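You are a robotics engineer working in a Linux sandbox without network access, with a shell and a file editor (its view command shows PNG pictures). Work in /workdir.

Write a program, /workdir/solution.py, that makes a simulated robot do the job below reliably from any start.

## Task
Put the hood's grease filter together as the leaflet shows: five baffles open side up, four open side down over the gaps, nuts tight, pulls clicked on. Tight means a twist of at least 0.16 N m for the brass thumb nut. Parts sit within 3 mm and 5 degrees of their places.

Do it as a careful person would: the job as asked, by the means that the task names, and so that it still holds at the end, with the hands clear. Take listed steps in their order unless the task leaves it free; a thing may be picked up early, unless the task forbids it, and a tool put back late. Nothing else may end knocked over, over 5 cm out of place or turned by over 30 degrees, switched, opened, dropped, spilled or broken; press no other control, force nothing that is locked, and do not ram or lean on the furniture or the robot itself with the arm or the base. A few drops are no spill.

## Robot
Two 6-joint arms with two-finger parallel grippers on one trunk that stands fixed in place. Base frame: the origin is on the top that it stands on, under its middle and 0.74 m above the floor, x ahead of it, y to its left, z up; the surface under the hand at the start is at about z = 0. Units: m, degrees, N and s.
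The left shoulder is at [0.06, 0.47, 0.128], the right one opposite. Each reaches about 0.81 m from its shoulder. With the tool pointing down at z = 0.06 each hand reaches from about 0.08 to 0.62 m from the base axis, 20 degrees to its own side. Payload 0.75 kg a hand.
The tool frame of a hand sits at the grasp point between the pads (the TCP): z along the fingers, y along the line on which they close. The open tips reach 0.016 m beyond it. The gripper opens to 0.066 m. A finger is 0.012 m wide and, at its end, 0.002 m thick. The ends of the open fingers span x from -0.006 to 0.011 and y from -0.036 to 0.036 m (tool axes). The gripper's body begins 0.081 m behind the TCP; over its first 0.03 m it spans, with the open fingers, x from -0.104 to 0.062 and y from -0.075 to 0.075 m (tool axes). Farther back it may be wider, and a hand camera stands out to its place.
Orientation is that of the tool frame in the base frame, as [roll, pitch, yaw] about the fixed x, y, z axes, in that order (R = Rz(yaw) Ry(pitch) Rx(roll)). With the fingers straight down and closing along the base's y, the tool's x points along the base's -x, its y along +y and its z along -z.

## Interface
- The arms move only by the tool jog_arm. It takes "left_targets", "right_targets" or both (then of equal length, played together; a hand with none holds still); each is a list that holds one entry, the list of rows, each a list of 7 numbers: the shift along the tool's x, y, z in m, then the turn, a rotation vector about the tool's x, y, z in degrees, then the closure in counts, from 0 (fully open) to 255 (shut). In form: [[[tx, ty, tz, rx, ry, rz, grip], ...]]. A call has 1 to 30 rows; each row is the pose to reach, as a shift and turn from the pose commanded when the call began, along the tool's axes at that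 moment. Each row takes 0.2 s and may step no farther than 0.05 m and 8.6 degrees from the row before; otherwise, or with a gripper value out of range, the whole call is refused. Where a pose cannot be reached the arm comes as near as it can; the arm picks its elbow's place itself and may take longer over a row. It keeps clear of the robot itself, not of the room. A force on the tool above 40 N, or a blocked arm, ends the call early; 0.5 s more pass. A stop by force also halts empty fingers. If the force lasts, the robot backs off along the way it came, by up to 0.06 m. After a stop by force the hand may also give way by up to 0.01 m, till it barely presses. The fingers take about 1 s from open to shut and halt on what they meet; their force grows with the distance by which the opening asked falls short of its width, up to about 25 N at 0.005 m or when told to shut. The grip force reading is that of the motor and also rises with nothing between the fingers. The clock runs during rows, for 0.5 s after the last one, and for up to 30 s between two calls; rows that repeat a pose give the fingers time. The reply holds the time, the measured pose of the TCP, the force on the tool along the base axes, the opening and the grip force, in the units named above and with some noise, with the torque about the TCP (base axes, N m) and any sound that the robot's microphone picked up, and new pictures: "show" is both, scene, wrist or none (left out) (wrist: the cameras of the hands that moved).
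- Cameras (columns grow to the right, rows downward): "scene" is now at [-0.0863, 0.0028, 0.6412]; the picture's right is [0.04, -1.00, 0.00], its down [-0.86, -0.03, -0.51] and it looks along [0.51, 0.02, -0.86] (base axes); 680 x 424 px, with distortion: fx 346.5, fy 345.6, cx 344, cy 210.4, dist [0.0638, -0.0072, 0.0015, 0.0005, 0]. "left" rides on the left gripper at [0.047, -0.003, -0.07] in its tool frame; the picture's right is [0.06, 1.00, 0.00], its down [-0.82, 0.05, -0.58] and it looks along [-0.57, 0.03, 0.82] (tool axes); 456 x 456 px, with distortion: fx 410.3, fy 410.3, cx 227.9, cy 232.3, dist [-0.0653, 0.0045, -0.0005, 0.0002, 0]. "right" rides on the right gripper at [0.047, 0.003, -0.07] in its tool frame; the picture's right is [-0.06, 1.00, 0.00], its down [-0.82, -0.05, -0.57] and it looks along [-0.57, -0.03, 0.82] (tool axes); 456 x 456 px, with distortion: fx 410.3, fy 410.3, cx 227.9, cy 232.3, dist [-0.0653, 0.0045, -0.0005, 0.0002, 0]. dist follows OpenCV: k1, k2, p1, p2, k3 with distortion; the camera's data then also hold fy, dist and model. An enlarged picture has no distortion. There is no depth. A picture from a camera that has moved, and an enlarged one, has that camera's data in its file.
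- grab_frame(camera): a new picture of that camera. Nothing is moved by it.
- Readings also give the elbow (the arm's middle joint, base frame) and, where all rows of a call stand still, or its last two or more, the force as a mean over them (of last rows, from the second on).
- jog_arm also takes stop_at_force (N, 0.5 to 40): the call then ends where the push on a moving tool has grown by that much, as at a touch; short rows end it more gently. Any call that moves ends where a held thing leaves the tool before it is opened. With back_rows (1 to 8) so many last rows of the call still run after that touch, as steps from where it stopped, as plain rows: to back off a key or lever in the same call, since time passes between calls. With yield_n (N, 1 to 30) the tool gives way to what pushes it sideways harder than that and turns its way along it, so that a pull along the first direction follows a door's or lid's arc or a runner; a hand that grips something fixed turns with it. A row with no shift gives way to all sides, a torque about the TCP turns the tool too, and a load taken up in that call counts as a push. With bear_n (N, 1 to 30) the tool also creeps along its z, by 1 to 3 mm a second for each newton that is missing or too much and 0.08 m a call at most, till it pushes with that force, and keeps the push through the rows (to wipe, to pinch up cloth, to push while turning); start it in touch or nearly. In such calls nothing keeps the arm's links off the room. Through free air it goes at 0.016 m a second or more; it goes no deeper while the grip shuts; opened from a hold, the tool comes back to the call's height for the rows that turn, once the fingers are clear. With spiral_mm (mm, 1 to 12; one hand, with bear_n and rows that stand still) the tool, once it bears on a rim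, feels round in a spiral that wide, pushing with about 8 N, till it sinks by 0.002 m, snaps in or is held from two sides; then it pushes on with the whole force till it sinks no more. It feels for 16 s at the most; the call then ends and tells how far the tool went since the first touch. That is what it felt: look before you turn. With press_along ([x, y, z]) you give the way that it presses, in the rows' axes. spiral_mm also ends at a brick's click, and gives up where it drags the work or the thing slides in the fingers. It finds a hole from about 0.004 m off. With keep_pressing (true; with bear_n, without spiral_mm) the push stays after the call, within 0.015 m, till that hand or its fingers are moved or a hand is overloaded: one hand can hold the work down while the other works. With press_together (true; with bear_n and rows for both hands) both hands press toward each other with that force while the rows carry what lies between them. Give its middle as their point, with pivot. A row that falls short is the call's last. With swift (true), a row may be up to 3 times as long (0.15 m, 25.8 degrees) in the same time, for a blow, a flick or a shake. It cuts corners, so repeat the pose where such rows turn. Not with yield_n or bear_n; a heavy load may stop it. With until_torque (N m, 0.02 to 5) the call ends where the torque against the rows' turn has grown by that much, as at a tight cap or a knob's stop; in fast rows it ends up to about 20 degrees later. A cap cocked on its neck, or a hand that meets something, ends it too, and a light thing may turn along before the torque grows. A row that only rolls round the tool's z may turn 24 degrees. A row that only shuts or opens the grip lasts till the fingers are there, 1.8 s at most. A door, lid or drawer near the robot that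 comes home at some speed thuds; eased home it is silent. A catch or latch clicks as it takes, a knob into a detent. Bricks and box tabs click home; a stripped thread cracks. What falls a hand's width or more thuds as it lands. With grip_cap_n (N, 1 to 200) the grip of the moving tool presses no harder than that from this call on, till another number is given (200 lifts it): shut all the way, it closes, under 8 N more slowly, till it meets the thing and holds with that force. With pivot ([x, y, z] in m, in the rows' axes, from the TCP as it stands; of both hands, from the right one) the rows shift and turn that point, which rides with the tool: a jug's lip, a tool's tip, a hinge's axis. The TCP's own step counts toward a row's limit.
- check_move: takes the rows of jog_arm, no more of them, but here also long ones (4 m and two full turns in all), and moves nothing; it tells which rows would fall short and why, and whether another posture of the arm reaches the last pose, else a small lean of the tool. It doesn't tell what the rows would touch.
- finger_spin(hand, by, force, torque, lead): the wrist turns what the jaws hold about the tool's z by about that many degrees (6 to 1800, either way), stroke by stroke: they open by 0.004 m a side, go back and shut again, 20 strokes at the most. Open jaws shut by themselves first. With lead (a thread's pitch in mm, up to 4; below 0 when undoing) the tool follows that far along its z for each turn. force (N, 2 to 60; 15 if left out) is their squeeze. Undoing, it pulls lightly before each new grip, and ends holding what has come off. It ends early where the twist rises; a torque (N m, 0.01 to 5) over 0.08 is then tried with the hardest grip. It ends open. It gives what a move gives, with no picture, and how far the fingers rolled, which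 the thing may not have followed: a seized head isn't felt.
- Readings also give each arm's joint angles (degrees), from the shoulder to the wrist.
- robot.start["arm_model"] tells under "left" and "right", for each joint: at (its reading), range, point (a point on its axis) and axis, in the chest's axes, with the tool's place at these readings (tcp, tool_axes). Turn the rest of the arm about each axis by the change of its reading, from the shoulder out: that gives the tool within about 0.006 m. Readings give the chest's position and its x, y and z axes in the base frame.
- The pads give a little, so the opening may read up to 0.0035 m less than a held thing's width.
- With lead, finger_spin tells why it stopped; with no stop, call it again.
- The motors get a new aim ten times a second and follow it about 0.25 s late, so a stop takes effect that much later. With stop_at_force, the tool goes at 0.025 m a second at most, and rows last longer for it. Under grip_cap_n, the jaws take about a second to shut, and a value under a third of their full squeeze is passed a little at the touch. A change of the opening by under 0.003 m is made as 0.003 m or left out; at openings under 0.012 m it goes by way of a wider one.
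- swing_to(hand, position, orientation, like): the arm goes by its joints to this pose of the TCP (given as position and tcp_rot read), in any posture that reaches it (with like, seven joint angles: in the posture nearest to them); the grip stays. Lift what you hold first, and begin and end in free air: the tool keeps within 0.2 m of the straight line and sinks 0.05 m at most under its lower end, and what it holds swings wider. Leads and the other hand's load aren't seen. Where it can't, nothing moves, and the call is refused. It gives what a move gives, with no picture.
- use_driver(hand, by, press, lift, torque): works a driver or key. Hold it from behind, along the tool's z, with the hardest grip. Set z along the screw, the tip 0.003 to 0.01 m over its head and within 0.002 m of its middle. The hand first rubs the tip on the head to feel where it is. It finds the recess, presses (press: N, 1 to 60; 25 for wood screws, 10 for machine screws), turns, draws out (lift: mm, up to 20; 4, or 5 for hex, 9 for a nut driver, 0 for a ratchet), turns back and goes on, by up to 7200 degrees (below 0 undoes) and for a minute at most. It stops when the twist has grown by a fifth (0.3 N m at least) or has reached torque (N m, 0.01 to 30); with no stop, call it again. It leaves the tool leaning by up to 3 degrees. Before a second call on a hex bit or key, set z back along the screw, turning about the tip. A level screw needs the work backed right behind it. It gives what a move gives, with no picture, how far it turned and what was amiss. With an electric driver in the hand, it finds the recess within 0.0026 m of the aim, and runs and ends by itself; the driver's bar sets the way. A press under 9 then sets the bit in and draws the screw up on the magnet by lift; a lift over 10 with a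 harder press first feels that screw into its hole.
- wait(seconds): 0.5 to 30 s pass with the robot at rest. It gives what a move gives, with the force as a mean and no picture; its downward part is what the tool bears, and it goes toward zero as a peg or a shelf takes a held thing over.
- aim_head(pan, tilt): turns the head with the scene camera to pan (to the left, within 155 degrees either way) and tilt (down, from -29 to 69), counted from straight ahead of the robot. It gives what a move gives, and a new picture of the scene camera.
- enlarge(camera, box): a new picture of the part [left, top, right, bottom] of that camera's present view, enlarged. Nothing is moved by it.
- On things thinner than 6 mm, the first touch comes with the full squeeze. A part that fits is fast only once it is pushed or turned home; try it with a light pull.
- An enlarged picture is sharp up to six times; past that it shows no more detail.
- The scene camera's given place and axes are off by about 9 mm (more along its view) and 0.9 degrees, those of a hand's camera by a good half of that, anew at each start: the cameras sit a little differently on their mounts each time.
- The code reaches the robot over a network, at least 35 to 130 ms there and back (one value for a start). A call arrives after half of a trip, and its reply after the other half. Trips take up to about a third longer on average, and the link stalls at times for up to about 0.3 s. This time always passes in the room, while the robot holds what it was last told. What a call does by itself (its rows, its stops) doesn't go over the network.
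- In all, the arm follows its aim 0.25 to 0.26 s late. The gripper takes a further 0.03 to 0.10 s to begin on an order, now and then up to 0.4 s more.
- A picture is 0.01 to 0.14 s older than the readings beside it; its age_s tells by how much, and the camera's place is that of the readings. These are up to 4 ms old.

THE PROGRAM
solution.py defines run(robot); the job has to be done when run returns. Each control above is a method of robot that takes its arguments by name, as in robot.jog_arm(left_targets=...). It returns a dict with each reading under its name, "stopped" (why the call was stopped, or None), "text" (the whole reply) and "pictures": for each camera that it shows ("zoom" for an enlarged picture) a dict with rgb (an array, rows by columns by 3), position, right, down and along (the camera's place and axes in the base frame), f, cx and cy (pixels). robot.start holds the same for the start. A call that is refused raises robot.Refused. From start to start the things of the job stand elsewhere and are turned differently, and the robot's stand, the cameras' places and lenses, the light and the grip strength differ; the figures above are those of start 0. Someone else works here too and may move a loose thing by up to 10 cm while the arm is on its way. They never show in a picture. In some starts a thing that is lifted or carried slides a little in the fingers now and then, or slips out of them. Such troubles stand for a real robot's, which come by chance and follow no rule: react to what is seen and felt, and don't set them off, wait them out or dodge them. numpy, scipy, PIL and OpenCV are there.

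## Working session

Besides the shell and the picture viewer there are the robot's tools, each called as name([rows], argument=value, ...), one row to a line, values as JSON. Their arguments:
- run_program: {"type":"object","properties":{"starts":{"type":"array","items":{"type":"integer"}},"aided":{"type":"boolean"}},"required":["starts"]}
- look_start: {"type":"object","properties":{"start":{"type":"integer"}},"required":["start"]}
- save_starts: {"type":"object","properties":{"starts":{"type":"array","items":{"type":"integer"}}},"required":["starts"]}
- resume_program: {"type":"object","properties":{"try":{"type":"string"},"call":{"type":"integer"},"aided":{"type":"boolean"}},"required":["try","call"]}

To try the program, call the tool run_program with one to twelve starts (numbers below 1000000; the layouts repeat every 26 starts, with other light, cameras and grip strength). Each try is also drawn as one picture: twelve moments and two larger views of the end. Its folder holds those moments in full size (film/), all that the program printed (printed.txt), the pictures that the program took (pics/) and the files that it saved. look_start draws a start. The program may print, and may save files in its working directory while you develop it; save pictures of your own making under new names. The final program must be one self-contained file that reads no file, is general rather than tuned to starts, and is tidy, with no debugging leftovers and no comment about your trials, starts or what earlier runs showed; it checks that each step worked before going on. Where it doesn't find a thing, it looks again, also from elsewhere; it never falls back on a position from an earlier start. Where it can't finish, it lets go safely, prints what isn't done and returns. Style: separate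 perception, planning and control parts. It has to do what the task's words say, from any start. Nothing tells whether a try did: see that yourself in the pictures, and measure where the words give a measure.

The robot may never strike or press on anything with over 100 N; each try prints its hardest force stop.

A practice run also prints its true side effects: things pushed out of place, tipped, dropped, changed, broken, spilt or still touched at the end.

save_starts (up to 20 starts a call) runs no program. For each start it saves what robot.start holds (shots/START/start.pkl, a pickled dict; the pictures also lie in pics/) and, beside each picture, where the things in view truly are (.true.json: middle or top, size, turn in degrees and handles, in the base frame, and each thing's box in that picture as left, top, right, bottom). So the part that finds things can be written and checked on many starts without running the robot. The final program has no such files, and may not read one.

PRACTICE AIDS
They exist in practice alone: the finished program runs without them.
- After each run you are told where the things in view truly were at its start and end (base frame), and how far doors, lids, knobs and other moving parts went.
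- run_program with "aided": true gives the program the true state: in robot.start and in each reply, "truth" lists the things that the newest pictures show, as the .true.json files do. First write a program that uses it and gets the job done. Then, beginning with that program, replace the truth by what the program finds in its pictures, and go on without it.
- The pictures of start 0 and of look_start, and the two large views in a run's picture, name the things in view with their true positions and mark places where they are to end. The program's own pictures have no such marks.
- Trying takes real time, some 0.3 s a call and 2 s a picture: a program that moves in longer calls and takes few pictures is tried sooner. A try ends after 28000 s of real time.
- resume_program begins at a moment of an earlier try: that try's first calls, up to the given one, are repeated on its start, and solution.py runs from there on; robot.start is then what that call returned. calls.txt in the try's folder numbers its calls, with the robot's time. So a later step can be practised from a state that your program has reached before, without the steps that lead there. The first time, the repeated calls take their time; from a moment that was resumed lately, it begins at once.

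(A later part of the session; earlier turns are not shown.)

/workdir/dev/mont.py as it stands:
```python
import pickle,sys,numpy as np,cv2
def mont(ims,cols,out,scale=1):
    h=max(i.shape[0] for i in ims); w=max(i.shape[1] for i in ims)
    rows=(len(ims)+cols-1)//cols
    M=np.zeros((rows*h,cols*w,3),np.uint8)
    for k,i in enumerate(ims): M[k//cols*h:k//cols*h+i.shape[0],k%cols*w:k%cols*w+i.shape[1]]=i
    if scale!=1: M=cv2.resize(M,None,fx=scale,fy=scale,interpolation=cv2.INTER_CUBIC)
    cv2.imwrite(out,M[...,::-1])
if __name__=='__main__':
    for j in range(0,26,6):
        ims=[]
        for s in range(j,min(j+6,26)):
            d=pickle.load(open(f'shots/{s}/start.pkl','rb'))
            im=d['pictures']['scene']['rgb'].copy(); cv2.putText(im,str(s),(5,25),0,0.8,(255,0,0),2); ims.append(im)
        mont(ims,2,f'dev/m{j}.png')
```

```bash
cd /workdir; cat src/a_geometry.py src/b_models.py
```

```text
"""Assembles the cooker hood's grease filter with two arms.

The file has five parts: geometry, part models, perception, control and planning.
Lengths are in metres, angles in radians unless a name says otherwise, and a pose is a 4 x 4 matrix.
"""
import functools
import itertools
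import math

import cv2
import numpy as np
from scipy.optimize import least_squares, linear_sum_assignment
from scipy.spatial import ConvexHull
from scipy.spatial.transform import Rotation

MM = 0.001
DEG = math.pi / 180
X, Y, Z = np.eye(3)
SIDES = ("left", "right")


# ======================================================================================
# Geometry
# ======================================================================================

def rot(vector):
    """Rotation matrix of a rotation vector."""
    return cv2.Rodrigues(np.asarray(vector, float))[0]


def rotvec(matrix):
    return Rotation.from_matrix(matrix[:3, :3]).as_rotvec()


def pose(position=(0, 0, 0), rotation=None):
    result = np.eye(4)
    result[:3, 3] = position
    if rotation is not None:
        result[:3, :3] = rotation[:3, :3]
    return result


def shift(x=0.0, y=0.0, z=0.0):
    return pose((x, y, z))


def turn(axis, angle):
    return pose(rotation=rot(np.asarray(axis) * angle))


def flat(x, y, z, yaw):
    return pose((x, y, z), rot(Z * yaw))


def inv(t):
    return pose(-t[:3, :3].T @ t[:3, 3], t[:3, :3].T)


def nudge(six):
    """The small pose given by a shift and a rotation vector."""
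    return pose(six[:3], rot(six[3:6]))


def offset(t):
    """Shift and rotation vector of a pose."""
    return np.r_[t[:3, 3], rotvec(t)]


def moved(t, six):
    """The pose shifted and turned about its own origin, along the world's axes."""
    return pose(t[:3, 3] + six[:3], rot(six[3:6]) @ t[:3, :3])


def gap(start, end):
    """What `moved` needs to get from one pose to the other."""
    return np.r_[end[:3, 3] - start[:3, 3], rotvec(end[:3, :3] @ start[:3, :3].T)]


def between(start, end, share):
    return moved(start, gap(start, end) * share)


def carry(t, points):
    return np.asarray(points, float) @ t[:3, :3].T + t[:3, 3]


def norm(vector):
    return float(np.linalg.norm(vector))


def unit(vector):
    return np.asarray(vector, float) / norm(vector)


def wrap(angle, period=2 * math.pi):
    return (angle + period / 2) % period - period / 2


def heading(t):
    """Direction of a pose's x axis, seen from above."""
    return math.atan2(t[1, 0], t[0, 0])


def spread(shift_mm, turn_deg):
    """Six standard deviations; each argument is one number or three."""
    return np.r_[np.ones(3) * shift_mm * MM, np.ones(3) * turn_deg * DEG]


def box(x, y, z):
    return np.array(list(itertools.product(x, y, z)), float)


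def lathe(profile, x=0.0, y=0.0, sides=24):
    """Corners of an upright round body with the given (radius, height) rings."""
    angles = np.arange(sides) * 2 * math.pi / sides
    return np.array([[x + r * math.cos(a), y + r * math.sin(a), z] for r, z in profile for a in angles])


class Shape:
    """A union of convex solids (given by their corners, in mm), with points sampled along its edges."""

    def __init__(self, solids, holes=(), step=2.0):
        hulls = [ConvexHull(np.asarray(corners) * MM) for corners in solids]
        self.corners = np.vstack([hull.points[hull.vertices] for hull in hulls])
        faces = [np.unique(hull.equations.round(7), axis=0) for hull in hulls]
        self.planes = np.vstack(faces)
        self.first_plane = np.cumsum([0] + [len(f) for f in faces[:-1]])
        edges = [edge for hull in hulls for edge in self._hull_edges(hull, step * MM)]
        edges += [self._hole_edge(*hole) for hole in holes]
        points, tangents, side_a, side_b, kind = (np.concatenate(column) for column in zip(*edges))
        edge = np.concatenate([np.full(len(e[0]), i) for i, e in enumerate(edges)])
        keep = (kind == self.RIM) | self._on_outline(points, tangents, kind)
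        self.points, self.tangents, self.kind, self.edge = points[keep], tangents[keep], kind[keep], edge[keep]
        self.side_a, self.side_b = side_a[keep], side_b[keep]

    CREASE, ROUND, RIM = 0, 1, 2

    def _hull_edges(self, hull, step):
        for i, (triangle, neighbours) in enumerate(zip(hull.simplices, hull.neighbors)):
            for k, j in enumerate(neighbours):
                a, b = hull.equations[i, :3], hull.equations[j, :3]
                if j < i or a @ b > 0.9999:
                    continue
                start, end = hull.points[np.delete(triangle, k)]
                count = max(1, round(norm(end - start) / step))
                points = start + np.outer((np.arange(count) + 0.5) / count, end - start)
                kind = self.ROUND if a @ b > math.cos(32 * DEG) else self.CREASE
                yield (points, *(np.tile(v, (count, 1)) for v in (unit(end - start), a, b)), np.full(count, kind))

    def _hole_edge(self, x, y, z, radius, facing):
        angles = np.arange(16) * math.pi / 8
        tangents = np.c_[-np.sin(angles), np.cos(angles), np.zeros(16)]
        normals = np.tile(Z * facing, (16, 1))
        return lathe([(radius, z)], x, y, 16) * MM, tangents, normals, normals, np.full(16, self.RIM)

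    def _on_outline(self, points, tangents, kind):
        """False where an edge of one solid is buried in the union or lies in one of its faces."""
        u = np.cross(tangents, unit([0.31, 0.57, 0.76]))
        u /= np.linalg.norm(u, axis=1, keepdims=True)
        v = np.cross(tangents, u)
        angles = np.arange(12) * math.pi / 6 + 0.05
        filled = sum((self.distance(points + 0.1 * MM * (u * math.cos(a) + v * math.sin(a))) < 0).astype(int)
                     for a in angles)
        return np.where(kind == self.ROUND, filled <= 6, (filled != 6) & (filled < 12))

    def distance(self, points):
        """A lower bound of the distance from the surface; negative inside."""
        heights = points @ self.planes[:, :3].T + self.planes[:, 3]
        return np.maximum.reduceat(heights, self.first_plane, axis=1).min(axis=1)

    def hides(self, eye, points, margin=-0.12 * MM):
        """Whether the shape, grown by the margin, lies between the eye and each point."""
        at_eye = self.planes[:, :3] @ eye + self.planes[:, 3] - margin
        slope = (points - eye) @ self.planes[:, :3].T
        slope[np.abs(slope) < 1e-12] = 1e-12
        crossing = -at_eye / slope
        enter = np.maximum.reduceat(np.where(slope < 0, crossing, 0.0), self.first_plane, axis=1)
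        leave = np.minimum.reduceat(np.where(slope > 0, crossing, 1.0), self.first_plane, axis=1)
        return (np.maximum(enter, 0.0) < np.minimum(leave, 1.0)).any(axis=1)

    def facing(self, eye):
        """Indices of the edge points that can show to an eye, before hiding is considered."""
        towards = eye - self.points
        a, b = (towards * self.side_a).sum(axis=1) > 0, (towards * self.side_b).sum(axis=1) > 0
        return np.flatnonzero(np.where(self.kind == self.ROUND, a != b, a | b))
# ======================================================================================
# Models of the parts and of the robot
# ======================================================================================

def frame_solids():
    """The frame, with its origin on the table under its middle and x along the baffles."""
    for s in (1, -1):
        yield box((s * 106.7, s * 136), (-144, 144), (0, 28))
        yield box((-106.7, 106.7), (s * 126.2, s * 144), (0, 28))
        yield box((s * 89, s * 106.7), (-126.2, 126.2), (0, 4))
        yield lathe([(3, 28), (3, 38)], 0, s * 135, 16)
        for y in (-100, 100):
            yield lathe([(3, 28), (3, 49)], s * 121, y, 16)
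        for k in range(-4, 5):
            y, foot = 24 * k, 21.7 if k % 2 else 4
            yield np.vstack([box((s * 99, s * 106.7), (y - 2.75, y + 2.75), (foot, 25)),
                             box((s * 100.5, s * 106.7), (y - 1.2, y + 1.2), (28.1,))])
            if k % 2:
                yield box((s * 91, s * 106.7), (y - 5.8, y + 5.8), (4, foot))


def baffle_solids():
    """A baffle with its open side up: two walls and a web with a notch in each end."""
    yield box((-97.3, 97.3), (-3.3, 3.3), (-7, -6.5))
    for s in (1, -1):
        yield box((-105, 105), (s * 15.5, s * 16), (-7, 7))
        yield box((-105, 105), (s * 3.3, s * 15.5), (-7, -6.5))


FRAME = Shape(frame_solids())
BAFFLE = Shape(baffle_solids())
BAR = Shape([box((-144, 144), (-18, 18), (-3, 3))],
            holes=[(x, 0, 3 * face, 3.35, face) for x in (-100, 100) for face in (1, -1)])
NUT = Shape([lathe([(12.9, -3.2), (12.9, 5.5), (11.9, 6.5)]), lathe([(8, -6.5), (8, -3.2)])],
            holes=[(0, 0, 6.5, 3.3, 1), (0, 0, -6.5, 3.3, -1)])
PULL = Shape([lathe([(12, 1), (12, 9.5), (8.5, 13.3), (4, 14)]), lathe([(5.7, -3), (5.7, 1)]),
              lathe([(7.8, -14), (7.8, -8), (5.7, -3)])])

GRIPPER = Shape([box((-32, 32), (-75, 75), (-115, -81)), box((-126, -32), (-25, 25), (-150, -81)),
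                 box((32, 62), (-15, 15), (-110, -58)), box((-35, 35), (-35, 35), (-235, -115))], step=12)
LINK = Shape([box((-32, 32), (-28, 28), (0, 300))], step=30)
FINGER_TIP = 16 * MM
FINGER_MIDDLE = 4 * MM
FULL_OPENING = 66 * MM


@functools.cache
def fingers(opening_mm):
    sections = ((16, (-1.3, 9.2), (0, 1.5)), (-50, (-25.5, 25), (6.8, 25)), (-81, (-25.5, 28), (10, 34)))
    return Shape([[(x, s * (opening_mm / 2 + y), z) for z, xs, ys in sections for x in xs for y in ys]
                  for s in (1, -1)], step=8)


@functools.cache
def finger_faces(opening_mm):
    """The outlines of the fingers' inner faces, which the hand's own camera sees."""
    corners = ((-1.3, -0.1, 16), (9.2, -0.1, 16), (20.3, 7, -50), (-25.5, 6.7, -50))
    return Shape([[(x, s * (opening_mm / 2 + y), z) for x, y, z in corners] for s in (1, -1)])


class Linkage:
    """An arm's geometry. Its joints are waist, shoulder, elbow, forearm roll, wrist pitch and wrist roll."""

    UPPER_ARM, FOREARM, HAND = 0.3059, 0.3, 0.2
    WAIST_INWARD, WAIST_OUTWARD, STRAIGHTEST = 75.5 * DEG, 63.5 * DEG, 16 * DEG

    def __init__(self, shoulder):
        self.shoulder = np.asarray(shoulder, float)
        self.outward = math.copysign(1, shoulder[1])
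        waist = sorted([self.outward * self.WAIST_OUTWARD, -self.outward * self.WAIST_INWARD])
        self.lowest = np.r_[waist[0], -88 * DEG, self.STRAIGHTEST, np.radians([-170, 14, -172])]
        self.highest = np.r_[waist[1], np.radians([78, 162, 170, 122, 172])]

    def links(self, joints):
        """Poses of the upper arm at the shoulder, the forearm at the elbow, and the tool."""
        waist, shoulder, elbow, twist, pitch, roll = joints
        upper = rot(Z * waist) @ rot(Y * shoulder)
        fore = upper @ rot(Y * elbow)
        hand = fore @ rot(Z * twist) @ rot(Y * pitch) @ rot(Z * roll)
        middle = self.shoulder + self.UPPER_ARM * upper[:, 2]
        return (pose(self.shoulder, upper), pose(middle, fore),
                pose(middle + self.FOREARM * fore[:, 2] + self.HAND * hand[:, 2], hand))

    def tool(self, joints):
        return self.links(joints)[2]

    def solve(self, tool):
        """Joint angles for a tool pose, with the elbow up; the elbow comes out straight if it is too far."""
        x, y, z = tool[:3, 3] - self.HAND * tool[:3, 2] - self.shoulder
        a, b = self.UPPER_ARM, self.FOREARM
        waist = math.atan2(y, x)
        elbow = math.acos(np.clip((x * x + y * y + z * z - a * a - b * b) / (2 * a * b), -1, 1))
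        shoulder = math.atan2(math.hypot(x, y), z) - math.atan2(b * math.sin(elbow), a + b * math.cos(elbow))
        m = (rot(Z * waist) @ rot(Y * (shoulder + elbow))).T @ tool[:3, :3]
        return np.array([waist, shoulder, elbow, math.atan2(m[1, 2], m[0, 2]),
                         math.acos(np.clip(m[2, 2], -1, 1)), math.atan2(m[2, 1], -m[2, 0])])

    def allows(self, joints, margin=0.0):
        return bool((joints > self.lowest + margin).all() and (joints < self.highest - margin).all())

    def weight_torques(self, joints, load):
        """What the arm's own weight and a load at the fingers (kg) ask of each joint, in N m."""
        upper, fore, tool = self.links(joints)
        elbow, tip = fore[:3, 3], tool[:3, 3]
        wrist = tip - self.HAND * tool[:3, 2]
        masses = [(0.8, (self.shoulder + elbow) / 2), (0.9, (elbow + wrist) / 2), (0.9, (wrist + tip) / 2), (load, tip)]
        pitch_axis = fore[:3, :3] @ rot(Z * joints[3]) @ Y
        axes = [(self.shoulder, upper[:3, 1], 0), (elbow, upper[:3, 1], 1), (wrist, fore[:3, 2], 2), (wrist, pitch_axis, 2)]
        torques = [sum(9.81 * mass * np.cross(Z, centre - point) @ axis for mass, centre in masses[first:])
                   for point, axis, first in axes]
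        return np.r_[0.0, torques, 0.0]
```

```bash
cd /workdir; cat src/c_fit.py src/d_belief.py
```

```text
# ======================================================================================
# Perception: fitting shapes to pictures
# ======================================================================================

class View:
    """One picture with its lens and the camera pose that the robot reports for it."""

    def __init__(self, picture):
        self.rgb = np.ascontiguousarray(picture["rgb"])
        self.size = np.array(self.rgb.shape[1::-1])
        self.focal = np.array([picture["f"], picture.get("fy", picture["f"])], float)
        self.centre = np.array([picture["cx"], picture["cy"]], float) - 0.5
        self.lens = np.array(picture.get("dist", np.zeros(5)), float)
        axes = np.c_[picture["right"], picture["down"], picture["along"]]
        self.reported = pose(picture["position"], Rotation.from_matrix(axes).as_matrix())
        self.log = np.log(self.rgb.astype(np.float32) + 20.0)
        self._maps = {}

    def project(self, points):
        """Pixels of points given in the camera's axes."""
        xy = points[:, :2] / np.maximum(points[:, 2:], 1e-3)
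        if self.lens.any():
            k1, k2, p1, p2, _ = self.lens
            x, y = np.clip(xy, -2.0, 2.0).T
            r2 = x * x + y * y
            radial = 1 + k1 * r2 + k2 * r2 * r2
            xy = np.c_[x * radial + 2 * p1 * x * y + p2 * (r2 + 2 * x * x),
                       y * radial + 2 * p2 * x * y + p1 * (r2 + 2 * y * y)]
        return xy * self.focal + self.centre

    def rays(self, pixels):
        """Directions, in the camera's axes, of the given pixels."""
        matrix = np.array([[self.focal[0], 0, self.centre[0]], [0, self.focal[1], self.centre[1]], [0, 0, 1]])
        xy = cv2.undistortPoints(np.asarray(pixels, float).reshape(-1, 1, 2), matrix, self.lens).reshape(-1, 2)
        return np.c_[xy, np.ones(len(xy))]

    def contains(self, pixels, border=3):
        return ((pixels >= border) & (pixels <= self.size - 1 - border)).all(axis=1)

    def edge_map(self, blur):
        """Edge strength between 0 and 1, as a vector at twice the angle of the edge's normal."""
        if 0 not in self._maps:
            smooth = cv2.GaussianBlur(self.log, (0, 0), 0.9)
            gx, gy = (cv2.Sobel(smooth, cv2.CV_32F, dx, 1 - dx, scale=0.125) for dx in (1, 0))
            xx, yy, xy = (cv2.GaussianBlur((a * b).mean(axis=2), (0, 0), 0.9)
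                          for a, b in ((gx, gx), (gy, gy), (gx, gy)))
            floor = 4 * float(np.median(xx + yy)) + 0.012 ** 2
            self._maps[0] = np.dstack([xx - yy, 2 * xy]) / (xx + yy + floor)[..., None]
        if blur not in self._maps:
            self._maps[blur] = cv2.GaussianBlur(self._maps[0], (0, 0), blur)
        return self._maps[blur]

    def edge_profiles(self, pixels, normals, reach):
        """Strength of steps and thin lines across each pixel, at half-pixel offsets along its normal."""
        across = np.arange(-reach - 3, reach + 3.1, 0.5)
        along = np.array([-2.0, -1.0, 0.0, 1.0, 2.0])
        grid = (pixels[:, None, None] + across[None, None, :, None] * normals[:, None, None]
                + along[None, :, None, None] * (normals[:, ::-1] * [-1, 1])[:, None, None])
        grid = grid.reshape(len(pixels), -1, 2).astype(np.float32)
        values = cv2.remap(self.log, grid, None, cv2.INTER_LINEAR, borderMode=cv2.BORDER_REPLICATE)
        values = values.reshape(len(pixels), len(along), -1, 3).mean(axis=1)
        s = np.arange(-3, 3.1, 0.5) / 0.9
        odd, even = s * np.exp(-s * s / 2), (1 - s * s) * np.exp(-s * s / 2)
        even -= even.mean()
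        windows = np.lib.stride_tricks.sliding_window_view(values, len(s), axis=1)
        energy = (windows @ odd) ** 2 + 0.8 * (windows @ even) ** 2
        return across[6:-6], np.sqrt(energy.mean(axis=2)) / odd.clip(0).sum()


class Fit:
    """Lays the edges of a shape on a picture.

    `place` gives the shape's pose in the camera's axes from six unknowns of zero mean and unit deviation, and
    `blockers` gives from them the (shape, pose, margin) of whatever may hide it. `support` is the share of the
    edges that were found, and `extent` tells how much of the shape was in sight.
    """

    MOST_POINTS = 500

    def __init__(self, view, shape, place, blockers):
        self.view, self.shape, self.place, self.blockers = view, shape, place, blockers
        self.unknowns, self.information = np.zeros(6), np.zeros((6, 6))
        self.support = self.extent = 0.0
        if self._choose() and self._search() and self._choose():
            for reach in (5, 4, 3, 2, 2, 2):
                self._refine(reach)

    def _choose(self):
        """Picks the edge points that should be visible, and tells whether there are enough."""
        shape, view, in_camera = self.shape, self.view, self.place(self.unknowns)
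        eye = inv(in_camera)[:3, 3]
        index = shape.facing(eye)
        points = carry(in_camera, shape.points[index])
        pixels = view.project(points)
        ahead = view.project(points + MM * shape.tangents[index] @ in_camera[:3, :3].T) - pixels
        good = view.contains(pixels) & (points[:, 2] > 0.02)
        good &= np.linalg.norm(ahead, axis=1) > 0.3 * MM * view.focal[0] / np.maximum(points[:, 2], 0.02)
        cells = np.c_[pixels // 5, np.arctan2(ahead[:, 1], ahead[:, 0]) % math.pi // 0.8, shape.edge[index]][good]
        index = index[good][np.unique(cells, axis=0, return_index=True)[1]]
        index = np.random.default_rng(0).permutation(index)[:3 * self.MOST_POINTS]
        index = index[~shape.hides(eye, shape.points[index])]
        for other, placed, margin in self.blockers(self.unknowns):
            to_other = inv(placed)
            index = index[~other.hides(to_other[:3, 3], carry(to_other @ in_camera, shape.points[index]), margin)]
        self.chosen = index[:self.MOST_POINTS]
        edges = shape.edge[self.chosen]
        self.weight = np.bincount(edges, minlength=1)[edges] ** -0.4
        self.extent = float(self.weight.sum())
        return len(self.chosen) >= 6

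    def pixels(self, unknowns, ahead=0.0):
        points = self.shape.points[self.chosen] + ahead * self.shape.tangents[self.chosen]
        return self.view.project(carry(self.place(unknowns), points))

    def _linearise(self):
        """Pixels of the chosen points, their edge normals, and how the pixels move with the unknowns."""
        pixels = self.pixels(self.unknowns)
        along = self.pixels(self.unknowns, 0.1 * MM) - pixels
        normals = along[:, ::-1] * [-1, 1] / (np.linalg.norm(along, axis=1, keepdims=True) + 1e-12)
        slopes = np.stack([self.pixels(self.unknowns + step) - pixels for step in np.eye(6) * 0.01], axis=2) / 0.01
        return pixels, normals, slopes

    def _search(self, tries=1200):
        """Coarse to fine random search for the place where most edge points meet edges of their direction."""
        random = np.random.default_rng(1)
        pixels, normals, slopes = self._linearise()
        nx, ny = normals.T
        direction = (np.c_[nx * nx - ny * ny, 2 * nx * ny] * self.weight[:, None] / self.extent).astype(np.float32)
        slopes = slopes.reshape(-1, 6)
        gains, modes = np.linalg.eigh(2 * slopes.T @ slopes / len(slopes))
        gains = np.sqrt(gains.clip(1e-9))

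        def scores(steps, blur):
            grid = (pixels.ravel() + steps @ slopes.T).astype(np.float32).reshape(len(steps), -1, 2)
            found = cv2.remap(self.view.edge_map(blur), grid, None, cv2.INTER_LINEAR).reshape(len(steps), -1)
            return found @ direction.ravel() * max(1.0, blur / 2) - 0.004 * (steps ** 2).sum(axis=1)

        steps = np.vstack([np.zeros(6), random.normal(size=(2 * tries, 6))])
        for blur in [b for b in (14, 9, 6, 4, 4, 2.5, 2.5) if b < 0.45 * gains.max()] + [1.5, 1.5, 1.0]:
            best = steps[np.argsort(-scores(steps, blur))[:tries // 20]]
            parents = best[(len(best) * random.random(tries) ** 2).astype(int)]
            scale = np.minimum(0.6, blur / gains) * random.uniform(0.2, 1.1, (tries, 1))
            steps = np.vstack([best, parents + (random.normal(size=parents.shape) * scale) @ modes.T])
        self.unknowns = steps[np.argmax(scores(steps, 1.0))]
        return True

    def _refine(self, reach):
        """One robust least-squares step towards the nearest strong edges."""
        pixels, normals, slopes = self._linearise()
        offsets, strength = self.view.edge_profiles(pixels, normals, reach + 1)
        middle = strength[:, 1:-1]
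        peak = (middle >= strength[:, :-2]) & (middle > strength[:, 2:])
        merit = peak * middle / (middle + 0.08) * np.exp(-0.5 * (offsets[1:-1] / (0.7 * reach)) ** 2)
        row, best = np.arange(len(pixels)), merit.argmax(axis=1)
        before, at, after = (strength[row, best + k] for k in range(3))
        misses = offsets[best + 1] + 0.25 * ((before - after) / (before - 2 * at + after - 1e-9)).clip(-1, 1)
        weights = self.weight * peak[row, best] * at ** 2 / (at ** 2 + 0.045 ** 2) * self.view.contains(pixels, 1)
        self.found = weights * (np.abs(misses) < 1.6) / self.weight
        self.support = float(self.found @ self.weight / self.extent)
        rows, step = np.einsum("ni,nik->nk", normals, slopes), np.zeros(6)
        for _ in range(4):
            robust = weights / (1 + ((misses - rows @ step) / (0.45 * reach)) ** 2) / 1.3 ** 2
            self.information = rows.T @ (rows * robust[:, None])
            step = np.linalg.solve(self.information + np.eye(6), rows.T @ (robust * misses) - self.unknowns)
        self.unknowns = self.unknowns + step
# ======================================================================================
# Perception: what the robot believes about itself and the things
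# ======================================================================================

class Belief:
    """A Kalman filter over the small errors of every calibration and pose, kept in blocks of six."""

    def __init__(self):
        self.mean, self.covariance = np.zeros(0), np.zeros((0, 0))

    def add(self, deviations):
        block = np.arange(6) + len(self.mean)
        self.mean, self.covariance = np.pad(self.mean, (0, 6)), np.pad(self.covariance, (0, 6))
        self.loosen(block, deviations)
        return block

    def loosen(self, block, deviations):
        self.covariance[block, block] += deviations ** 2

    def fade(self, block, keep, deviations):
        """Keeps a share of what is known of a block and replaces the rest by fresh uncertainty."""
        self.mean[block] *= keep
        self.covariance[block] *= keep
        self.covariance[:, block] *= keep
        self.loosen(block, deviations * math.sqrt(1 - keep ** 2))

    def modes(self, body, other):
        """The six independent changes of the state that make up the doubt about one body's pose in another's axes."""
        index = np.union1d(body.unknowns, other.unknowns)
        back = inv(inv(other.pose()) @ body.pose())
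        slopes = np.zeros((6, len(self.mean)))
        for i in index:
            state = self.mean.copy()
            state[i] += 1e-5
            slopes[:, i] = offset(back @ inv(other.pose(state)) @ body.pose(state)) * [1, 1, 1, 0.1, 0.1, 0.1] / 1e-5
        variances, directions = np.linalg.eigh(slopes @ self.covariance @ slopes.T)
        return self.covariance @ slopes.T @ directions / np.sqrt(variances.clip(1e-14))

    def fit(self, view, camera, body, shape, blockers):
        """Fits a body's shape to a picture, within the present doubt.

        `blockers` gives, for a state, the (shape, pose, margin) of whatever may hide the body.
        """
        modes = self.modes(body, camera)

        def place(unknowns):
            state = self.mean + modes @ unknowns
            return inv(camera.pose(state)) @ body.pose(state)

        def in_the_way(unknowns):
            state = self.mean + modes @ unknowns
            to_camera = inv(camera.pose(state))
            return [(other, to_camera @ placed, margin) for other, placed, margin in blockers(state)]

        fit = Fit(view, shape, place, in_the_way)
        fit.modes = modes
        return fit

    def accept(self, fit):
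        self.mean = self.mean + fit.modes @ fit.unknowns
        self.covariance -= fit.modes @ (np.eye(6) - np.linalg.inv(np.eye(6) + fit.information)) @ fit.modes.T


class Body:
    """Something whose pose, on a parent or in the room, is known up to one block of the belief."""

    def __init__(self, belief, parent, nominal, deviations):
        self.belief, self.parent, self.nominal = belief, parent, nominal
        self.block = belief.add(deviations)

    def put(self, parent, nominal, deviations):
        """Starts afresh from a pose in the parent's axes."""
        self.parent, self.nominal = parent, nominal
        self.belief.fade(self.block, 0.0, deviations)

    def loosen(self, deviations):
        self.belief.loosen(self.block, deviations)

    @property
    def unknowns(self):
        return np.r_[self.block, self.parent.unknowns] if self.parent else self.block

    def local(self, state=None):
        return self.nominal @ nudge((self.belief.mean if state is None else state)[self.block])

    def pose(self, state=None):
        return self.parent.pose(state) @ self.local(state) if self.parent else self.local(state)


class Hand:
    """Where an arm's tool truly is, given what its motors read: the arm's base, its joints' zeros and its
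    camera all sit a little off, and some slack changes with the posture."""

    SLACK = np.radians([0.07, 0.08, 0.08, 0.15, 0.15, 0.15])

    def __init__(self, belief, side, start):
        self.belief, self.side = belief, side
        shoulder = np.add(start["chest position"], start["arm_model"][side]["point"][1])
        self.linkage = Linkage(shoulder)
        self.base = Body(belief, None, pose(shoulder), spread(5, 0.4))
        self.zeros = belief.add(np.radians([1.5, 1.5, 1.5, 3.5, 2.5, 3.5]))
        self.slack = belief.add(self.SLACK)
        self.camera = Body(belief, self, np.eye(4), spread((3, 3, 6), 0.35))
        self.unknowns = np.r_[self.base.block, self.zeros, self.slack]
        self.mounts = []
        self.joints = None
        self.read(start)

    def read(self, reply):
        """Takes over the readings of a reply."""
        angles = Rotation.from_euler("xyz", reply[self.side + "_tcp_rot"], degrees=True)
        self.reading = pose(reply[self.side + "_position"], angles.as_matrix())
        self.opening = reply[self.side + "_gripper_width"]
        self._move_to(self.linkage.solve(self.reading))

    def read_view(self, view):
        """Takes the posture from the pose that came with the hand's picture, which is finer than the reading."""
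        self.mounts.append(offset(inv(self.reading) @ view.reported))
        self.camera.nominal = nudge(np.median(self.mounts, axis=0))
        self._move_to(self.linkage.solve(view.reported @ inv(self.camera.nominal)))

    def _move_to(self, joints):
        if self.joints is not None:
            self.belief.fade(self.slack, math.exp(-norm(joints - self.joints) / (40 * DEG)), self.SLACK)
        self.joints = joints

    def _stand(self, state):
        return self.base.pose(state) @ pose(-self.linkage.shoulder)

    def links(self, joints, state=None):
        """True poses of the upper arm, the forearm and the tool at these readings."""
        state = self.belief.mean if state is None else state
        stand = self._stand(state)
        return [stand @ link for link in self.linkage.links(joints + state[self.zeros] + state[self.slack])]

    def pose(self, state=None):
        return self.links(self.joints, state)[2]

    def solids(self, joints, state=None):
        """The (shape, pose) of the arm's pieces, with the fingers first."""
        upper, fore, tool = self.links(joints, state)
        return [(fingers(round(self.opening / MM)), tool), (GRIPPER, tool), (LINK, fore), (LINK, upper)]

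    def joints_for(self, target):
        """The readings at which the tool truly has this pose, whether or not the arm can take them."""
        state = self.belief.mean
        joints = self.linkage.solve(inv(self._stand(state)) @ target)
        if joints[2] == 0:
            return joints
        return joints - state[self.zeros] - state[self.slack]

    def reaches(self, target, margin=0.0):
        return self.linkage.allows(self.joints_for(target), margin)

    def leaned(self, target):
        """The pose, leaning towards the shoulder as far as is needed to reach its position."""
        axis = unit(np.cross(-target[:3, 2], self.linkage.shoulder - target[:3, 3]))
        for angle in np.arange(0, 60, 0.25) * DEG:
            result = moved(target, np.r_[0, 0, 0, axis * angle])
            if self.joints_for(result)[2] > Linkage.STRAIGHTEST:
                break
        return result
```

```bash
cd /workdir; cat src/e_eyes.py src/g_arm.py; cat dev/load.py dev/helpers.py dev/x.py
```

```text
# ======================================================================================
# Perception: looking at things that are known
# ======================================================================================

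class Thing(Body):
    """The frame or one of the parts."""

    def __init__(self, belief, shape, place, deviations):
        super().__init__(belief, None, place, deviations)
        self.shape = shape


class Eyes:
    """Takes pictures and corrects the belief by them."""

    def __init__(self, link, belief):
        self.link, self.belief, self.hands = link, belief, link.hands
        self.things = []
        self.wide = View(link.reply["pictures"]["scene"])
        self.head = Body(belief, None, self.wide.reported, spread((4.5, 4.5, 8), 0.6))

    def from_hand(self, side):
        hand = self.hands[side]
        view = View(self.link.call("grab_frame", camera=side)["pictures"][side])
        hand.read_view(view)
        view.camera = hand.camera
        return view

    def aim_head(self, point):
        x, y, z = point - self.head.pose()[:3, 3]
        pan, tilt = math.atan2(point[1], point[0] + 0.12) / DEG, math.atan2(-z, math.hypot(x, y)) / DEG
        self.wide = View(self.link.call("aim_head", pan=pan, tilt=min(tilt, 68.0))["pictures"]["scene"])
        self.head.nominal = self.wide.reported

    def from_head(self, points, border=0.02):
        """An enlarged picture of the head's camera that holds these points."""
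        for _ in range(2):
            local = carry(inv(self.head.pose()), points)
            pixels = self.wide.project(local)
            if self.wide.contains(pixels, 15).all():
                break
            self.aim_head(points.mean(axis=0))
        half = np.ptp(pixels, axis=0) / 2 + border * self.wide.focal / local[:, 2].mean()
        half = np.clip((half / self.wide.size).max(), 1 / 12, 0.45) * self.wide.size
        middle = np.clip((pixels.min(axis=0) + pixels.max(axis=0)) / 2, half, self.wide.size - half)
        corners = np.r_[middle - half, middle + half].round().astype(int).tolist()
        view = View(self.link.call("enlarge", camera="scene", box=corners)["pictures"]["zoom"])
        self.head.nominal, view.camera = view.reported, self.head
        return view

    def fit(self, view, thing):
        def blockers(state):
            found = [(other.shape, other.pose(state), -0.12 * MM) for other in self.things if other is not thing]
            for hand in self.hands.values():
                solids = hand.solids(hand.joints, state)
                found.append((*solids[0], 1.5 * MM))
                if view.camera is not hand.camera:
                    found += [(*solid, 5 * MM) for solid in solids[1:]]
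            return found

        return self.belief.fit(view, view.camera, thing, thing.shape, blockers)

    def see(self, view, thing, least=0.6):
        """Whether the picture shows the thing about where it is believed to be; if so, the belief learns from it."""
        fit = self.fit(view, thing)
        if fit.support >= least:
            self.belief.accept(fit)
        return fit.support >= least

    def see_fingers(self, view, side):
        """Finds where the hand's camera sits by the outline of the empty fingers."""
        hand = self.hands[side]
        fit = self.belief.fit(view, hand.camera, hand, finger_faces(round(hand.opening / MM)), lambda state: [])
        if fit.support >= 0.7:
            self.belief.accept(fit)
# ======================================================================================
# Control: one arm
# ======================================================================================

class Arm:
    """Moves one arm. Its joints are soft and rub, so each command allows for the sag and friction expected."""

    DITHER = (1, 1.2, 0, -1.2, -1.1, 0, 1, 0.9, 0, -0.8, -0.7, 0)
    ROW_SHIFT, ROW_TURN = 0.042, 7.4 * DEG

    def __init__(self, link, hand):
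        self.link, self.hand, self.side = link, hand, hand.side
        self.closure, self.load = 0, 0.0
        self.bias = np.zeros(6)
        self.lose_track()

    def softness(self, joints):
        """How far each joint rests beyond its command, and by how much friction can hold it to either side."""
        torques = self.hand.linkage.weight_torques(joints, self.load)
        sag = np.radians([0, 0.133, 0.16, 0.6, 0.6, 0] * torques) + self.bias
        return sag, np.radians([0.13, 0.15 + 0.07 * abs(torques[1]), 0.4, 0.17, 0.25, 0.15])

    def lose_track(self):
        """Guesses the commanded pose from the readings, after a call that went its own way."""
        self.goal = self.hand.joints
        self.aim = self.hand.linkage.tool(self.goal - self.softness(self.goal)[0])
        self.tracked = False

    def regain_track(self):
        """Sets the commanded pose outright. The tool has to be in free air."""
        angles = Rotation.from_matrix(self.aim[:3, :3]).as_euler("xyz", degrees=True)
        self.link.call("swing_to", hand=self.side, position=self.aim[:3, 3].tolist(), orientation=angles.tolist(),
                       like=self.link.reply[self.side + "_joint angles"])
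        self.tracked = True

    def play(self, commands, **options):
        """Sends joint commands as rows. Returns why the robot stopped early, or None."""
        for first in range(0, len(commands), 22):
            poses = [self.hand.linkage.tool(joints) for joints in commands[first:first + 22]]
            steps = [offset(inv(self.aim) @ p) for p in poses]
            rows = [[*step[:3].tolist(), *(step[3:] / DEG).tolist(), self.closure] for step in steps]
            reply = self.link.call("jog_arm", **{self.side + "_targets": [rows]}, **options)
            stopped = reply["stopped"] or ("out of reach" in reply["text"] and "out of reach")
            if stopped:
                self.lose_track()
                return stopped
            self.aim = poses[-1]
        return None

    def follow(self, path, pace=1.0):
        """Runs along a list of joint angles, with a gentle start and stop."""
        path = np.vstack([self.goal, *path])
        steps = [gap(a, b) for a, b in itertools.pairwise(map(self.hand.linkage.tool, path))]
        rows = np.cumsum([0] + [1e-6 + max(norm(s[:3]) / self.ROW_SHIFT, norm(s[3:]) / self.ROW_TURN) for s in steps])
        count = math.ceil(rows[-1] / pace) + 2
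        speeds = np.minimum(np.minimum(np.arange(count) + 1, count - np.arange(count)), 3)
        marks = np.cumsum(np.r_[0, speeds]) / speeds.sum() * rows[-1]
        points = np.column_stack([np.interp(marks, rows, angles) for angles in path.T])
        commands = []
        for before, joints in itertools.pairwise(points):
            sag, friction = self.softness(joints)
            commands.append(joints - sag + friction * np.tanh((joints - before) / (0.03 * DEG)))
        self.goal = path[-1]
        return self.play(commands)

    def line(self, start, end):
        """Joint angles along a straight line between true poses."""
        step = gap(start, end)
        count = math.ceil(max(norm(step[:3]) / (10 * MM), norm(step[3:]) / (3 * DEG), 0.1))
        return [self.hand.joints_for(self.hand.leaned(moved(start, step * (k + 1) / count))) for k in range(count)]

    def intended(self):
        """The true pose at which the tool was last meant to be."""
        return self.hand.links(self.goal)[2]

    def slide(self, target, pace=0.5):
        return self.follow(self.line(self.intended(), target), pace)

    def settle(self, target):
        """Shakes the joints gently about a pose close by, so that friction lets them rest there."""
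        self.goal = joints = self.hand.joints_for(self.hand.leaned(target))
        sag, friction = self.softness(joints)
        way = np.where(joints >= self.hand.joints, 1, -1)
        if not self.play([joints - sag + way * friction * share for share in self.DITHER]):
            self.bias += 0.6 * np.clip(self.hand.joints - joints, -0.8 * DEG, 0.8 * DEG)

    def open_to(self, width):
        self.closure = int(np.clip(round(255 * (1 - width / FULL_OPENING)), 0, 255))
        self.link.call("jog_arm", **{self.side + "_targets": [[[0, 0, 0, 0, 0, 0, self.closure]]]})


class Link:
    """Passes calls to the robot and their readings to the hands."""

    def __init__(self, robot, hands):
        self.robot, self.hands, self.reply = robot, hands, robot.start

    def call(self, name, **arguments):
        reply = getattr(self.robot, name)(**arguments)
        if "left_position" in reply:
            self.reply = reply
            for hand in self.hands.values():
                hand.read(reply)
        return reply
"""exec this to get the src modules plus debugging helpers (they live in module 'sol', so that states can be pickled)"""
import glob,os,sys,types
sys.path.insert(0,'/workdir/dev')
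sol=sys.modules['sol']=types.ModuleType('sol')
for _f in sorted(glob.glob('/workdir/src/[a-z]_*.py'))+['/workdir/dev/helpers.py']: exec(compile(open(_f).read(),_f,'exec'),sol.__dict__)
globals().update({k:v for k,v in sol.__dict__.items() if not k.startswith('__') and k!='run'})
import glob,os,sys,time,pickle
from mont import mont
np.set_printoptions(suppress=True,linewidth=200,precision=2)
def mmd(g): return np.r_[g[:3]*1000,g[3:]/DEG].round(1)
def draw(fit,k=1,im=None):
    if im is None: im=cv2.resize(fit.view.rgb,None,fx=k,fy=k,interpolation=cv2.INTER_CUBIC)
    if len(fit.chosen) and hasattr(fit,'found') and len(fit.found)==len(fit.chosen):
        for u,v,f in zip(fit.pixels(fit.unknowns,-0.0003),fit.pixels(fit.unknowns,0.0003),fit.found):
            cv2.line(im,tuple((((u+.5)*k-.5)*16).astype(int)),tuple((((v+.5)*k-.5)*16).astype(int)),(0,255,0) if f>.5 else (255,0,0),1,cv2.LINE_AA,4)
    return im
def save(name,im): cv2.imwrite(name,np.ascontiguousarray(im[...,::-1]))
NAMES={id(FRAME):'frame',id(BAFFLE):'baffle',id(BAR):'bar',id(NUT):'nut',id(PULL):'pull'}
class Dbg:
    n=0; t0=time.time(); calls=0; time=0; file=None; view=None; im=None; name=None; row=0
def log(*a):
    if Dbg.file is None: Dbg.file=open('log.txt','a')
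    print('[%d %.0fs]'%(Dbg.calls,Dbg.time),*a,file=Dbg.file,flush=True)
SHARED={k:v for k,v in globals().items() if isinstance(v,Shape)}
class _P(pickle.Pickler):
    def persistent_id(self,o):
        if isinstance(o,Shape):
            for k,v in SHARED.items():
                if v is o: return k
        if o is Dbg.robot: return 'robot'
class _U(pickle.Unpickler):
    def persistent_load(self,k): return Dbg.robot if k=='robot' else SHARED[k]
def checkpoint(state,name=''):
    os.makedirs('ck',exist_ok=True)
    with open('ck/%04d.pkl'%Dbg.calls,'wb') as f: _P(f).dump(state)
    log('CHECKPOINT',name)
def restore(run,call):
    with open('/workdir/runs/%s/ck/%04d.pkl'%(run,call),'rb') as f: state=_U(f).load()
    Dbg.calls=call
    return state
def instrument(robot,pics=True):
    Dbg.robot=robot
    os.makedirs('fits',exist_ok=True)
    f0=Belief.fit
    def fit(self,view,camera,body,shape,blockers,*a,**k):
        t=time.time(); f=f0(self,view,camera,body,shape,blockers,*a,**k)
        name=NAMES.get(id(shape),'other'); ch=offset(inv(f.place(np.zeros(6)))@f.place(f.unknowns))
        log('  fit',name,'sup %.2f ext %.0f |u| %.1f'%(f.support,f.extent,norm(f.unknowns)),mmd(ch),'%.2fs'%(time.time()-t))
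        if pics:
            if Dbg.view is not view: Dbg.view,Dbg.im,Dbg.name,Dbg.row=view,None,'fits/%04d.jpg'%Dbg.calls,0
            Dbg.im=im=draw(f,1,Dbg.im); Dbg.row+=1
            cv2.putText(im,'c%d %s %.2f'%(Dbg.calls,name,f.support),(4,14+13*Dbg.row),0,0.4,(255,255,0),1); cv2.imwrite(Dbg.name,im[...,::-1],[cv2.IMWRITE_JPEG_QUALITY,92])
        return f
    Belief.fit=fit
    c0=Link.call
    def call(self,name,**kw):
        try: r=c0(self,name,**kw)
        except Exception as e:
            log('REFUSED',name,e); raise
        Dbg.calls+=1; Dbg.time=r.get('time',Dbg.time)
        if r.get('stopped'): log('STOPPED',name,r['stopped'])
        extra=[l for l in r['text'].split('\n') if not l.startswith(('time','left_','right_','chest','head pan','left joints','right joints'))]
        if extra and name not in('enlarge','grab_frame','check_move'): log('TEXT',name,extra)
        return r
    Link.call=call
    s0=Arm.settle
    def settle(self,target):
        b=self.bias.copy(); s0(self,target)
        log('  settle',self.side[0],mmd(gap(target,self.hand.pose())),'dq',(self.hand.joints-self.goal)/DEG,'bias',b/DEG)
        with open('/workdir/dev/settles.txt','a') as f: print(self.side,self.load,int(self.tracked),*self.goal,*(self.goal-self.hand.linkage.solve(self.aim)),*(self.hand.joints-self.goal),file=f)
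    Arm.settle=settle
DOWN=rot(Y*math.pi)
def down(x,y,z,yaw=0,lean=0): return pose((x,y,z),rot(Z*yaw*DEG)@rot(-Y*lean*DEG)@DOWN)
# experiment helpers
class W: pass
def setup(robot):
    w=W(); w.belief=Belief(); w.hands={s:Hand(w.belief,s,robot.start) for s in SIDES}; w.link=Link(robot,w.hands); w.eyes=Eyes(w.link,w.belief)
    w.arms={s:Arm(w.link,w.hands[s]) for s in SIDES}; return w
def go(w,s,T):
    a=w.arms[s]; h=w.hands[s]; q=h.joints_for(h.leaned(T)); a.follow(np.linspace(a.goal,q,20)); log('go',s,mmd(gap(T,h.pose())))
def park(w,s):
    a=w.arms[s]; a.follow(np.linspace(a.goal,np.radians([60 if s=='left' else -60,-5,100,0,85,0]),20))
def add(w,shape,T,dev):
    t=Thing(w.belief,shape,T,dev); w.eyes.things.append(t); return t
def F(w,s): return np.array(w.link.reply[s+'_force'])
def look(w,s,*things,least=.45):
    v=w.eyes.from_hand(s); return [w.eyes.see(v,t,least) for t in things]
def attach(w,s,t,dev):
    h=w.hands[s]; t.put(h,inv(h.pose())@t.pose(),dev)
def pick(w,s,t,g,opening,dev,centre=True):
    a=w.arms[s]; h=w.hands[s]
    go(w,s,shift(z=.10)@t.pose()@g); look(w,s,t); a.open_to(opening)
    a.slide(shift(z=.035)@t.pose()@g); look(w,s,t)
    a.slide(t.pose()@g,.3); log('at grasp',mmd(offset(inv(t.pose()@g)@h.pose())),F(w,s)); look(w,s,t); a.open_to(0); log('width',h.opening,F(w,s),mmd(offset(inv(t.pose()@g)@h.pose())))
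    T=inv(h.pose())@t.pose()
    a.slide(shift(z=.09)@a.intended()); t.put(h,T,dev); log('lifted',h.opening,F(w,s)); look(w,s,t); log('in hand',mmd(offset(g@t.local())))
def hold_at(t,seat): return seat@inv(t.local())
def head(w,pts,*things):
    v=w.eyes.from_head(np.array(pts)); return [w.eyes.see(v,t,.45) for t in things]
```

```bash
cd /workdir; cat runs/014_start0/solution.py; echo -------; cat dev/t3.py; echo ------; cat dev/summ.py; ls runs; ls runs/022_start27/pics | head -40; cat solution.py
```

```text
exec(open('/workdir/dev/load.py').read())
exec(open('/workdir/dev/x.py').read(),sol.__dict__); globals().update({k:v for k,v in sol.__dict__.items() if not k.startswith('__')})
def run(robot):
    instrument(robot); w=setup(robot); eyes,arms,hands=w.eyes,w.arms,w.hands
    for s in SIDES:
        arms[s].regain_track(); park(w,s)
    eyes.aim_head(np.array([.35,.07,0]))
    w.frame=frame=add(w,FRAME,shift(.37,.07,0),spread((10,10,.05),(.02,.02,3)))
    eyes.see(eyes.from_head(carry(frame.pose(),FRAME.corners)),frame)
    for s,sg in (('right',-1),('left',1)):
        P=[down(.3,.1,.2),down(.25,.15,.13,-35,10),down(.36,.06,.12,30,0),down(.24,0.05,.1,0,-10)] if sg>0 else [down(.28,-.02,.2),down(.25,-.05,.13,35,10),down(.36,-.06,.12,70,0),down(.24,0.0,.1,0,-10)]
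        go(w,s,down(.22,sg*.2,.15)); eyes.see_fingers(eyes.from_hand(s),s)
        arms[s].open_to(.05); eyes.see_fingers(eyes.from_hand(s),s); arms[s].open_to(.066)
        for T in P:
            go(w,s,T); eyes.see(eyes.from_hand(s),frame)
        if s=='right': park(w,s)
    a=arms['left']; g=frame.pose()@down(-.117,0.003,.13,-90)
    go(w,'left',g); look(w,'left',frame); g=frame.pose()@down(-.117,0.003,.13,-90)
    a.open_to(.055); a.slide(shift(z=-.095)@g); a.open_to(0)
    a.slide(shift(-.058,0,-.095)@g,.2); T=hands['left'].pose(); log('dragged',mmd(gap(g,T)),F(w,'left')); a.slide(T); a.open_to(.055); a.slide(shift(z=.095)@T)
    frame.put(None,shift(-.045)@frame.pose(),spread((6,6,.05),(.02,.02,2)))
    go(w,'left',down(.28,.1,.18)); look(w,'left',frame); log('frame',mmd(offset(frame.pose())))
    checkpoint(w,'dragged')
    for y0,ys in ((.279,.096),(.395,.048)):
        b=add(w,BAFFLE,shift(.335,y0,.016),spread((6,5,.3),(.1,.1,2)))
        s='left'; h=hands[s]
        pick(w,s,b,down(-.025,0,.012),.046,spread((1,.7,1),(1,1,.7))); a.load=.05
        seat=lambda z=0: frame.pose()@shift(0,ys,.011+z)
        err=lambda: mmd(offset(inv(seat())@b.pose()))
        go(w,s,hold_at(b,seat(.09))); look(w,s,frame,b); log('err',err())
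        a.slide(hold_at(b,seat(.029))); look(w,s,frame,b); log('err',err())
        a.settle(hold_at(b,seat(.029))); look(w,s,frame,b); log('err',err(),F(w,s))
        for z in (.02,.012,.004,-.002):
            a.slide(hold_at(b,seat(z)),.1); look(w,s,frame,b); log('err',z,err(),F(w,s),h.opening)
        T=b.pose(); a.open_to(.039); a.load=0; b.put(frame,shift(0,ys,.011),spread(1,.5)); look(w,s,frame,b); log('released',err())
        a.slide(shift(z=.09)@a.intended()); look(w,s,frame,b); log('after',err())
        checkpoint(w,'baffle')
-------
exec(open('/workdir/dev/load.py').read())
import json
def loadview(f):
    d=json.load(open(f[:-4]+'.json')); d['rgb']=cv2.imread(f)[...,::-1]; return View(d)
STEP=1.5*MM
def top(view,h):
    xs,ys=np.arange(-.05,.8,STEP),np.arange(-.8,.8,STEP)
    P=np.stack([*np.meshgrid(xs,ys,indexing='ij'),np.full((len(xs),len(ys)),h)],2)
    px=view.project(carry(inv(view.reported),P.reshape(-1,3))); ok=view.contains(px).reshape(len(xs),-1)
    r,c=np.flatnonzero(ok.any(1)),np.flatnonzero(ok.any(0)); sl=np.s_[r[0]:r[-1]+1,c[0]:c[-1]+1]
    return cv2.remap(view.log,px.reshape(len(xs),-1,2)[sl].astype(np.float32),None,cv2.INTER_LINEAR,borderMode=cv2.BORDER_REPLICATE),ok[sl],P[sl]
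def blob(f):
    c=cv2.GaussianBlur(f,(0,0),3.5); s=cv2.GaussianBlur(f,(0,0),1.5)
    ring=np.sort([np.roll(s,(round(15*math.cos(a)),round(15*math.sin(a))),(0,1)) for a in np.arange(8)*math.pi/4],axis=0)
    return c-ring[-2]
ims=[]
for f in sys.argv[1:]:
    v=loadview(f); L,ok,P=top(v,.015)
    im=(np.exp(L)-20).clip(0,255).astype(np.uint8)
    for name,feat,col in (('n',L[...,1]-L[...,2],(255,0,0)),('p',-L[...,1],(0,0,255))):
        b=blob(feat)*ok; pk=(b==cv2.dilate(b,np.ones((21,21))))&(b>.08)
        for r,c in zip(*np.nonzero(pk)): cv2.putText(im,'%d'%(b[r,c]*100),(c+8,r+4),0,.45,col,1); cv2.circle(im,(c,r),2,col,-1)
    ims.append(im[:480,:800])
mont(ims,2,'dev/a.png')
------
import json,pickle,glob
for s in range(26):
    d=pickle.load(open(f'shots/{s}/start.pkl','rb'))
    T={}
    for c in ['scene','left','right']:
        for t in json.load(open(f'shots/{s}/pics/000_{c}.true.json'))['things']:
            T[(t['name'],tuple(t['centre']))]=t
    print('==',s,'head',d['head pan, tilt'],'L',d['left_position'],d['left_tcp_rot'],'R',d['right_position'],d['right_tcp_rot'], d['pictures']['scene']['position'])
    by={}
    for (n,c),t in T.items(): by.setdefault(n,[]).append((*c,t['yaw'],t['tilt']))
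    for n,v in by.items():
        if n=='filter baffle': print('  ',n,len(v),[(a[0],a[1],int(a[3]),int(a[4])) for a in v])
        else: print('  ',n,v)
002_start1
004_start1
005_start0
006_start0
007_start0
008_start0
009_start0
010_start0
011_start0
012_start0
013_start0
014_start0
015_start0
016_start0
017_start0
018_start0
019_start0
020_start0
021_start0
022_start27
022_start28
022_start30
022_start35
000_left.json
000_left.png
000_right.json
000_right.png
000_scene.json
000_scene.png
006_scene.json
006_scene.png
007_zoom.json
007_zoom.png
008_zoom.json
008_zoom.png
009_scene.json
009_scene.png
010_zoom.json
010_zoom.png
011_zoom.json
011_zoom.png
012_scene.json
012_scene.png
013_scene.json
013_scene.png
014_zoom.json
014_zoom.png
015_zoom.json
015_zoom.png
016_scene.json
016_scene.png
017_zoom.json
017_zoom.png
018_zoom.json
018_zoom.png
exec(open('/workdir/dev/load.py').read())
exec(open('/workdir/dev/x.py').read(),sol.__dict__); globals().update({k:v for k,v in sol.__dict__.items() if not k.startswith('__')})
def run(robot):
    t0=time.time()
    instrument(robot); w=setup(robot); eyes,arms,hands=w.eyes,w.arms,w.hands
    for s in SIDES:
        arms[s].regain_track(); park(w,s)
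    log('wall',t0,time.time())
    for x,y in ((.36,.5),(.36,.17),(.36,-.17),(.36,-.5)):
        eyes.aim_head(np.array([x-.03,y,0]))
        for pts in (box((x-.33,x+.05),(y-.28,y+.28),(0,)),box((x-.05,x+.35),(y-.28,y+.28),(0,))):
            eyes.from_head(pts,0)
    log('wall',time.time())
```

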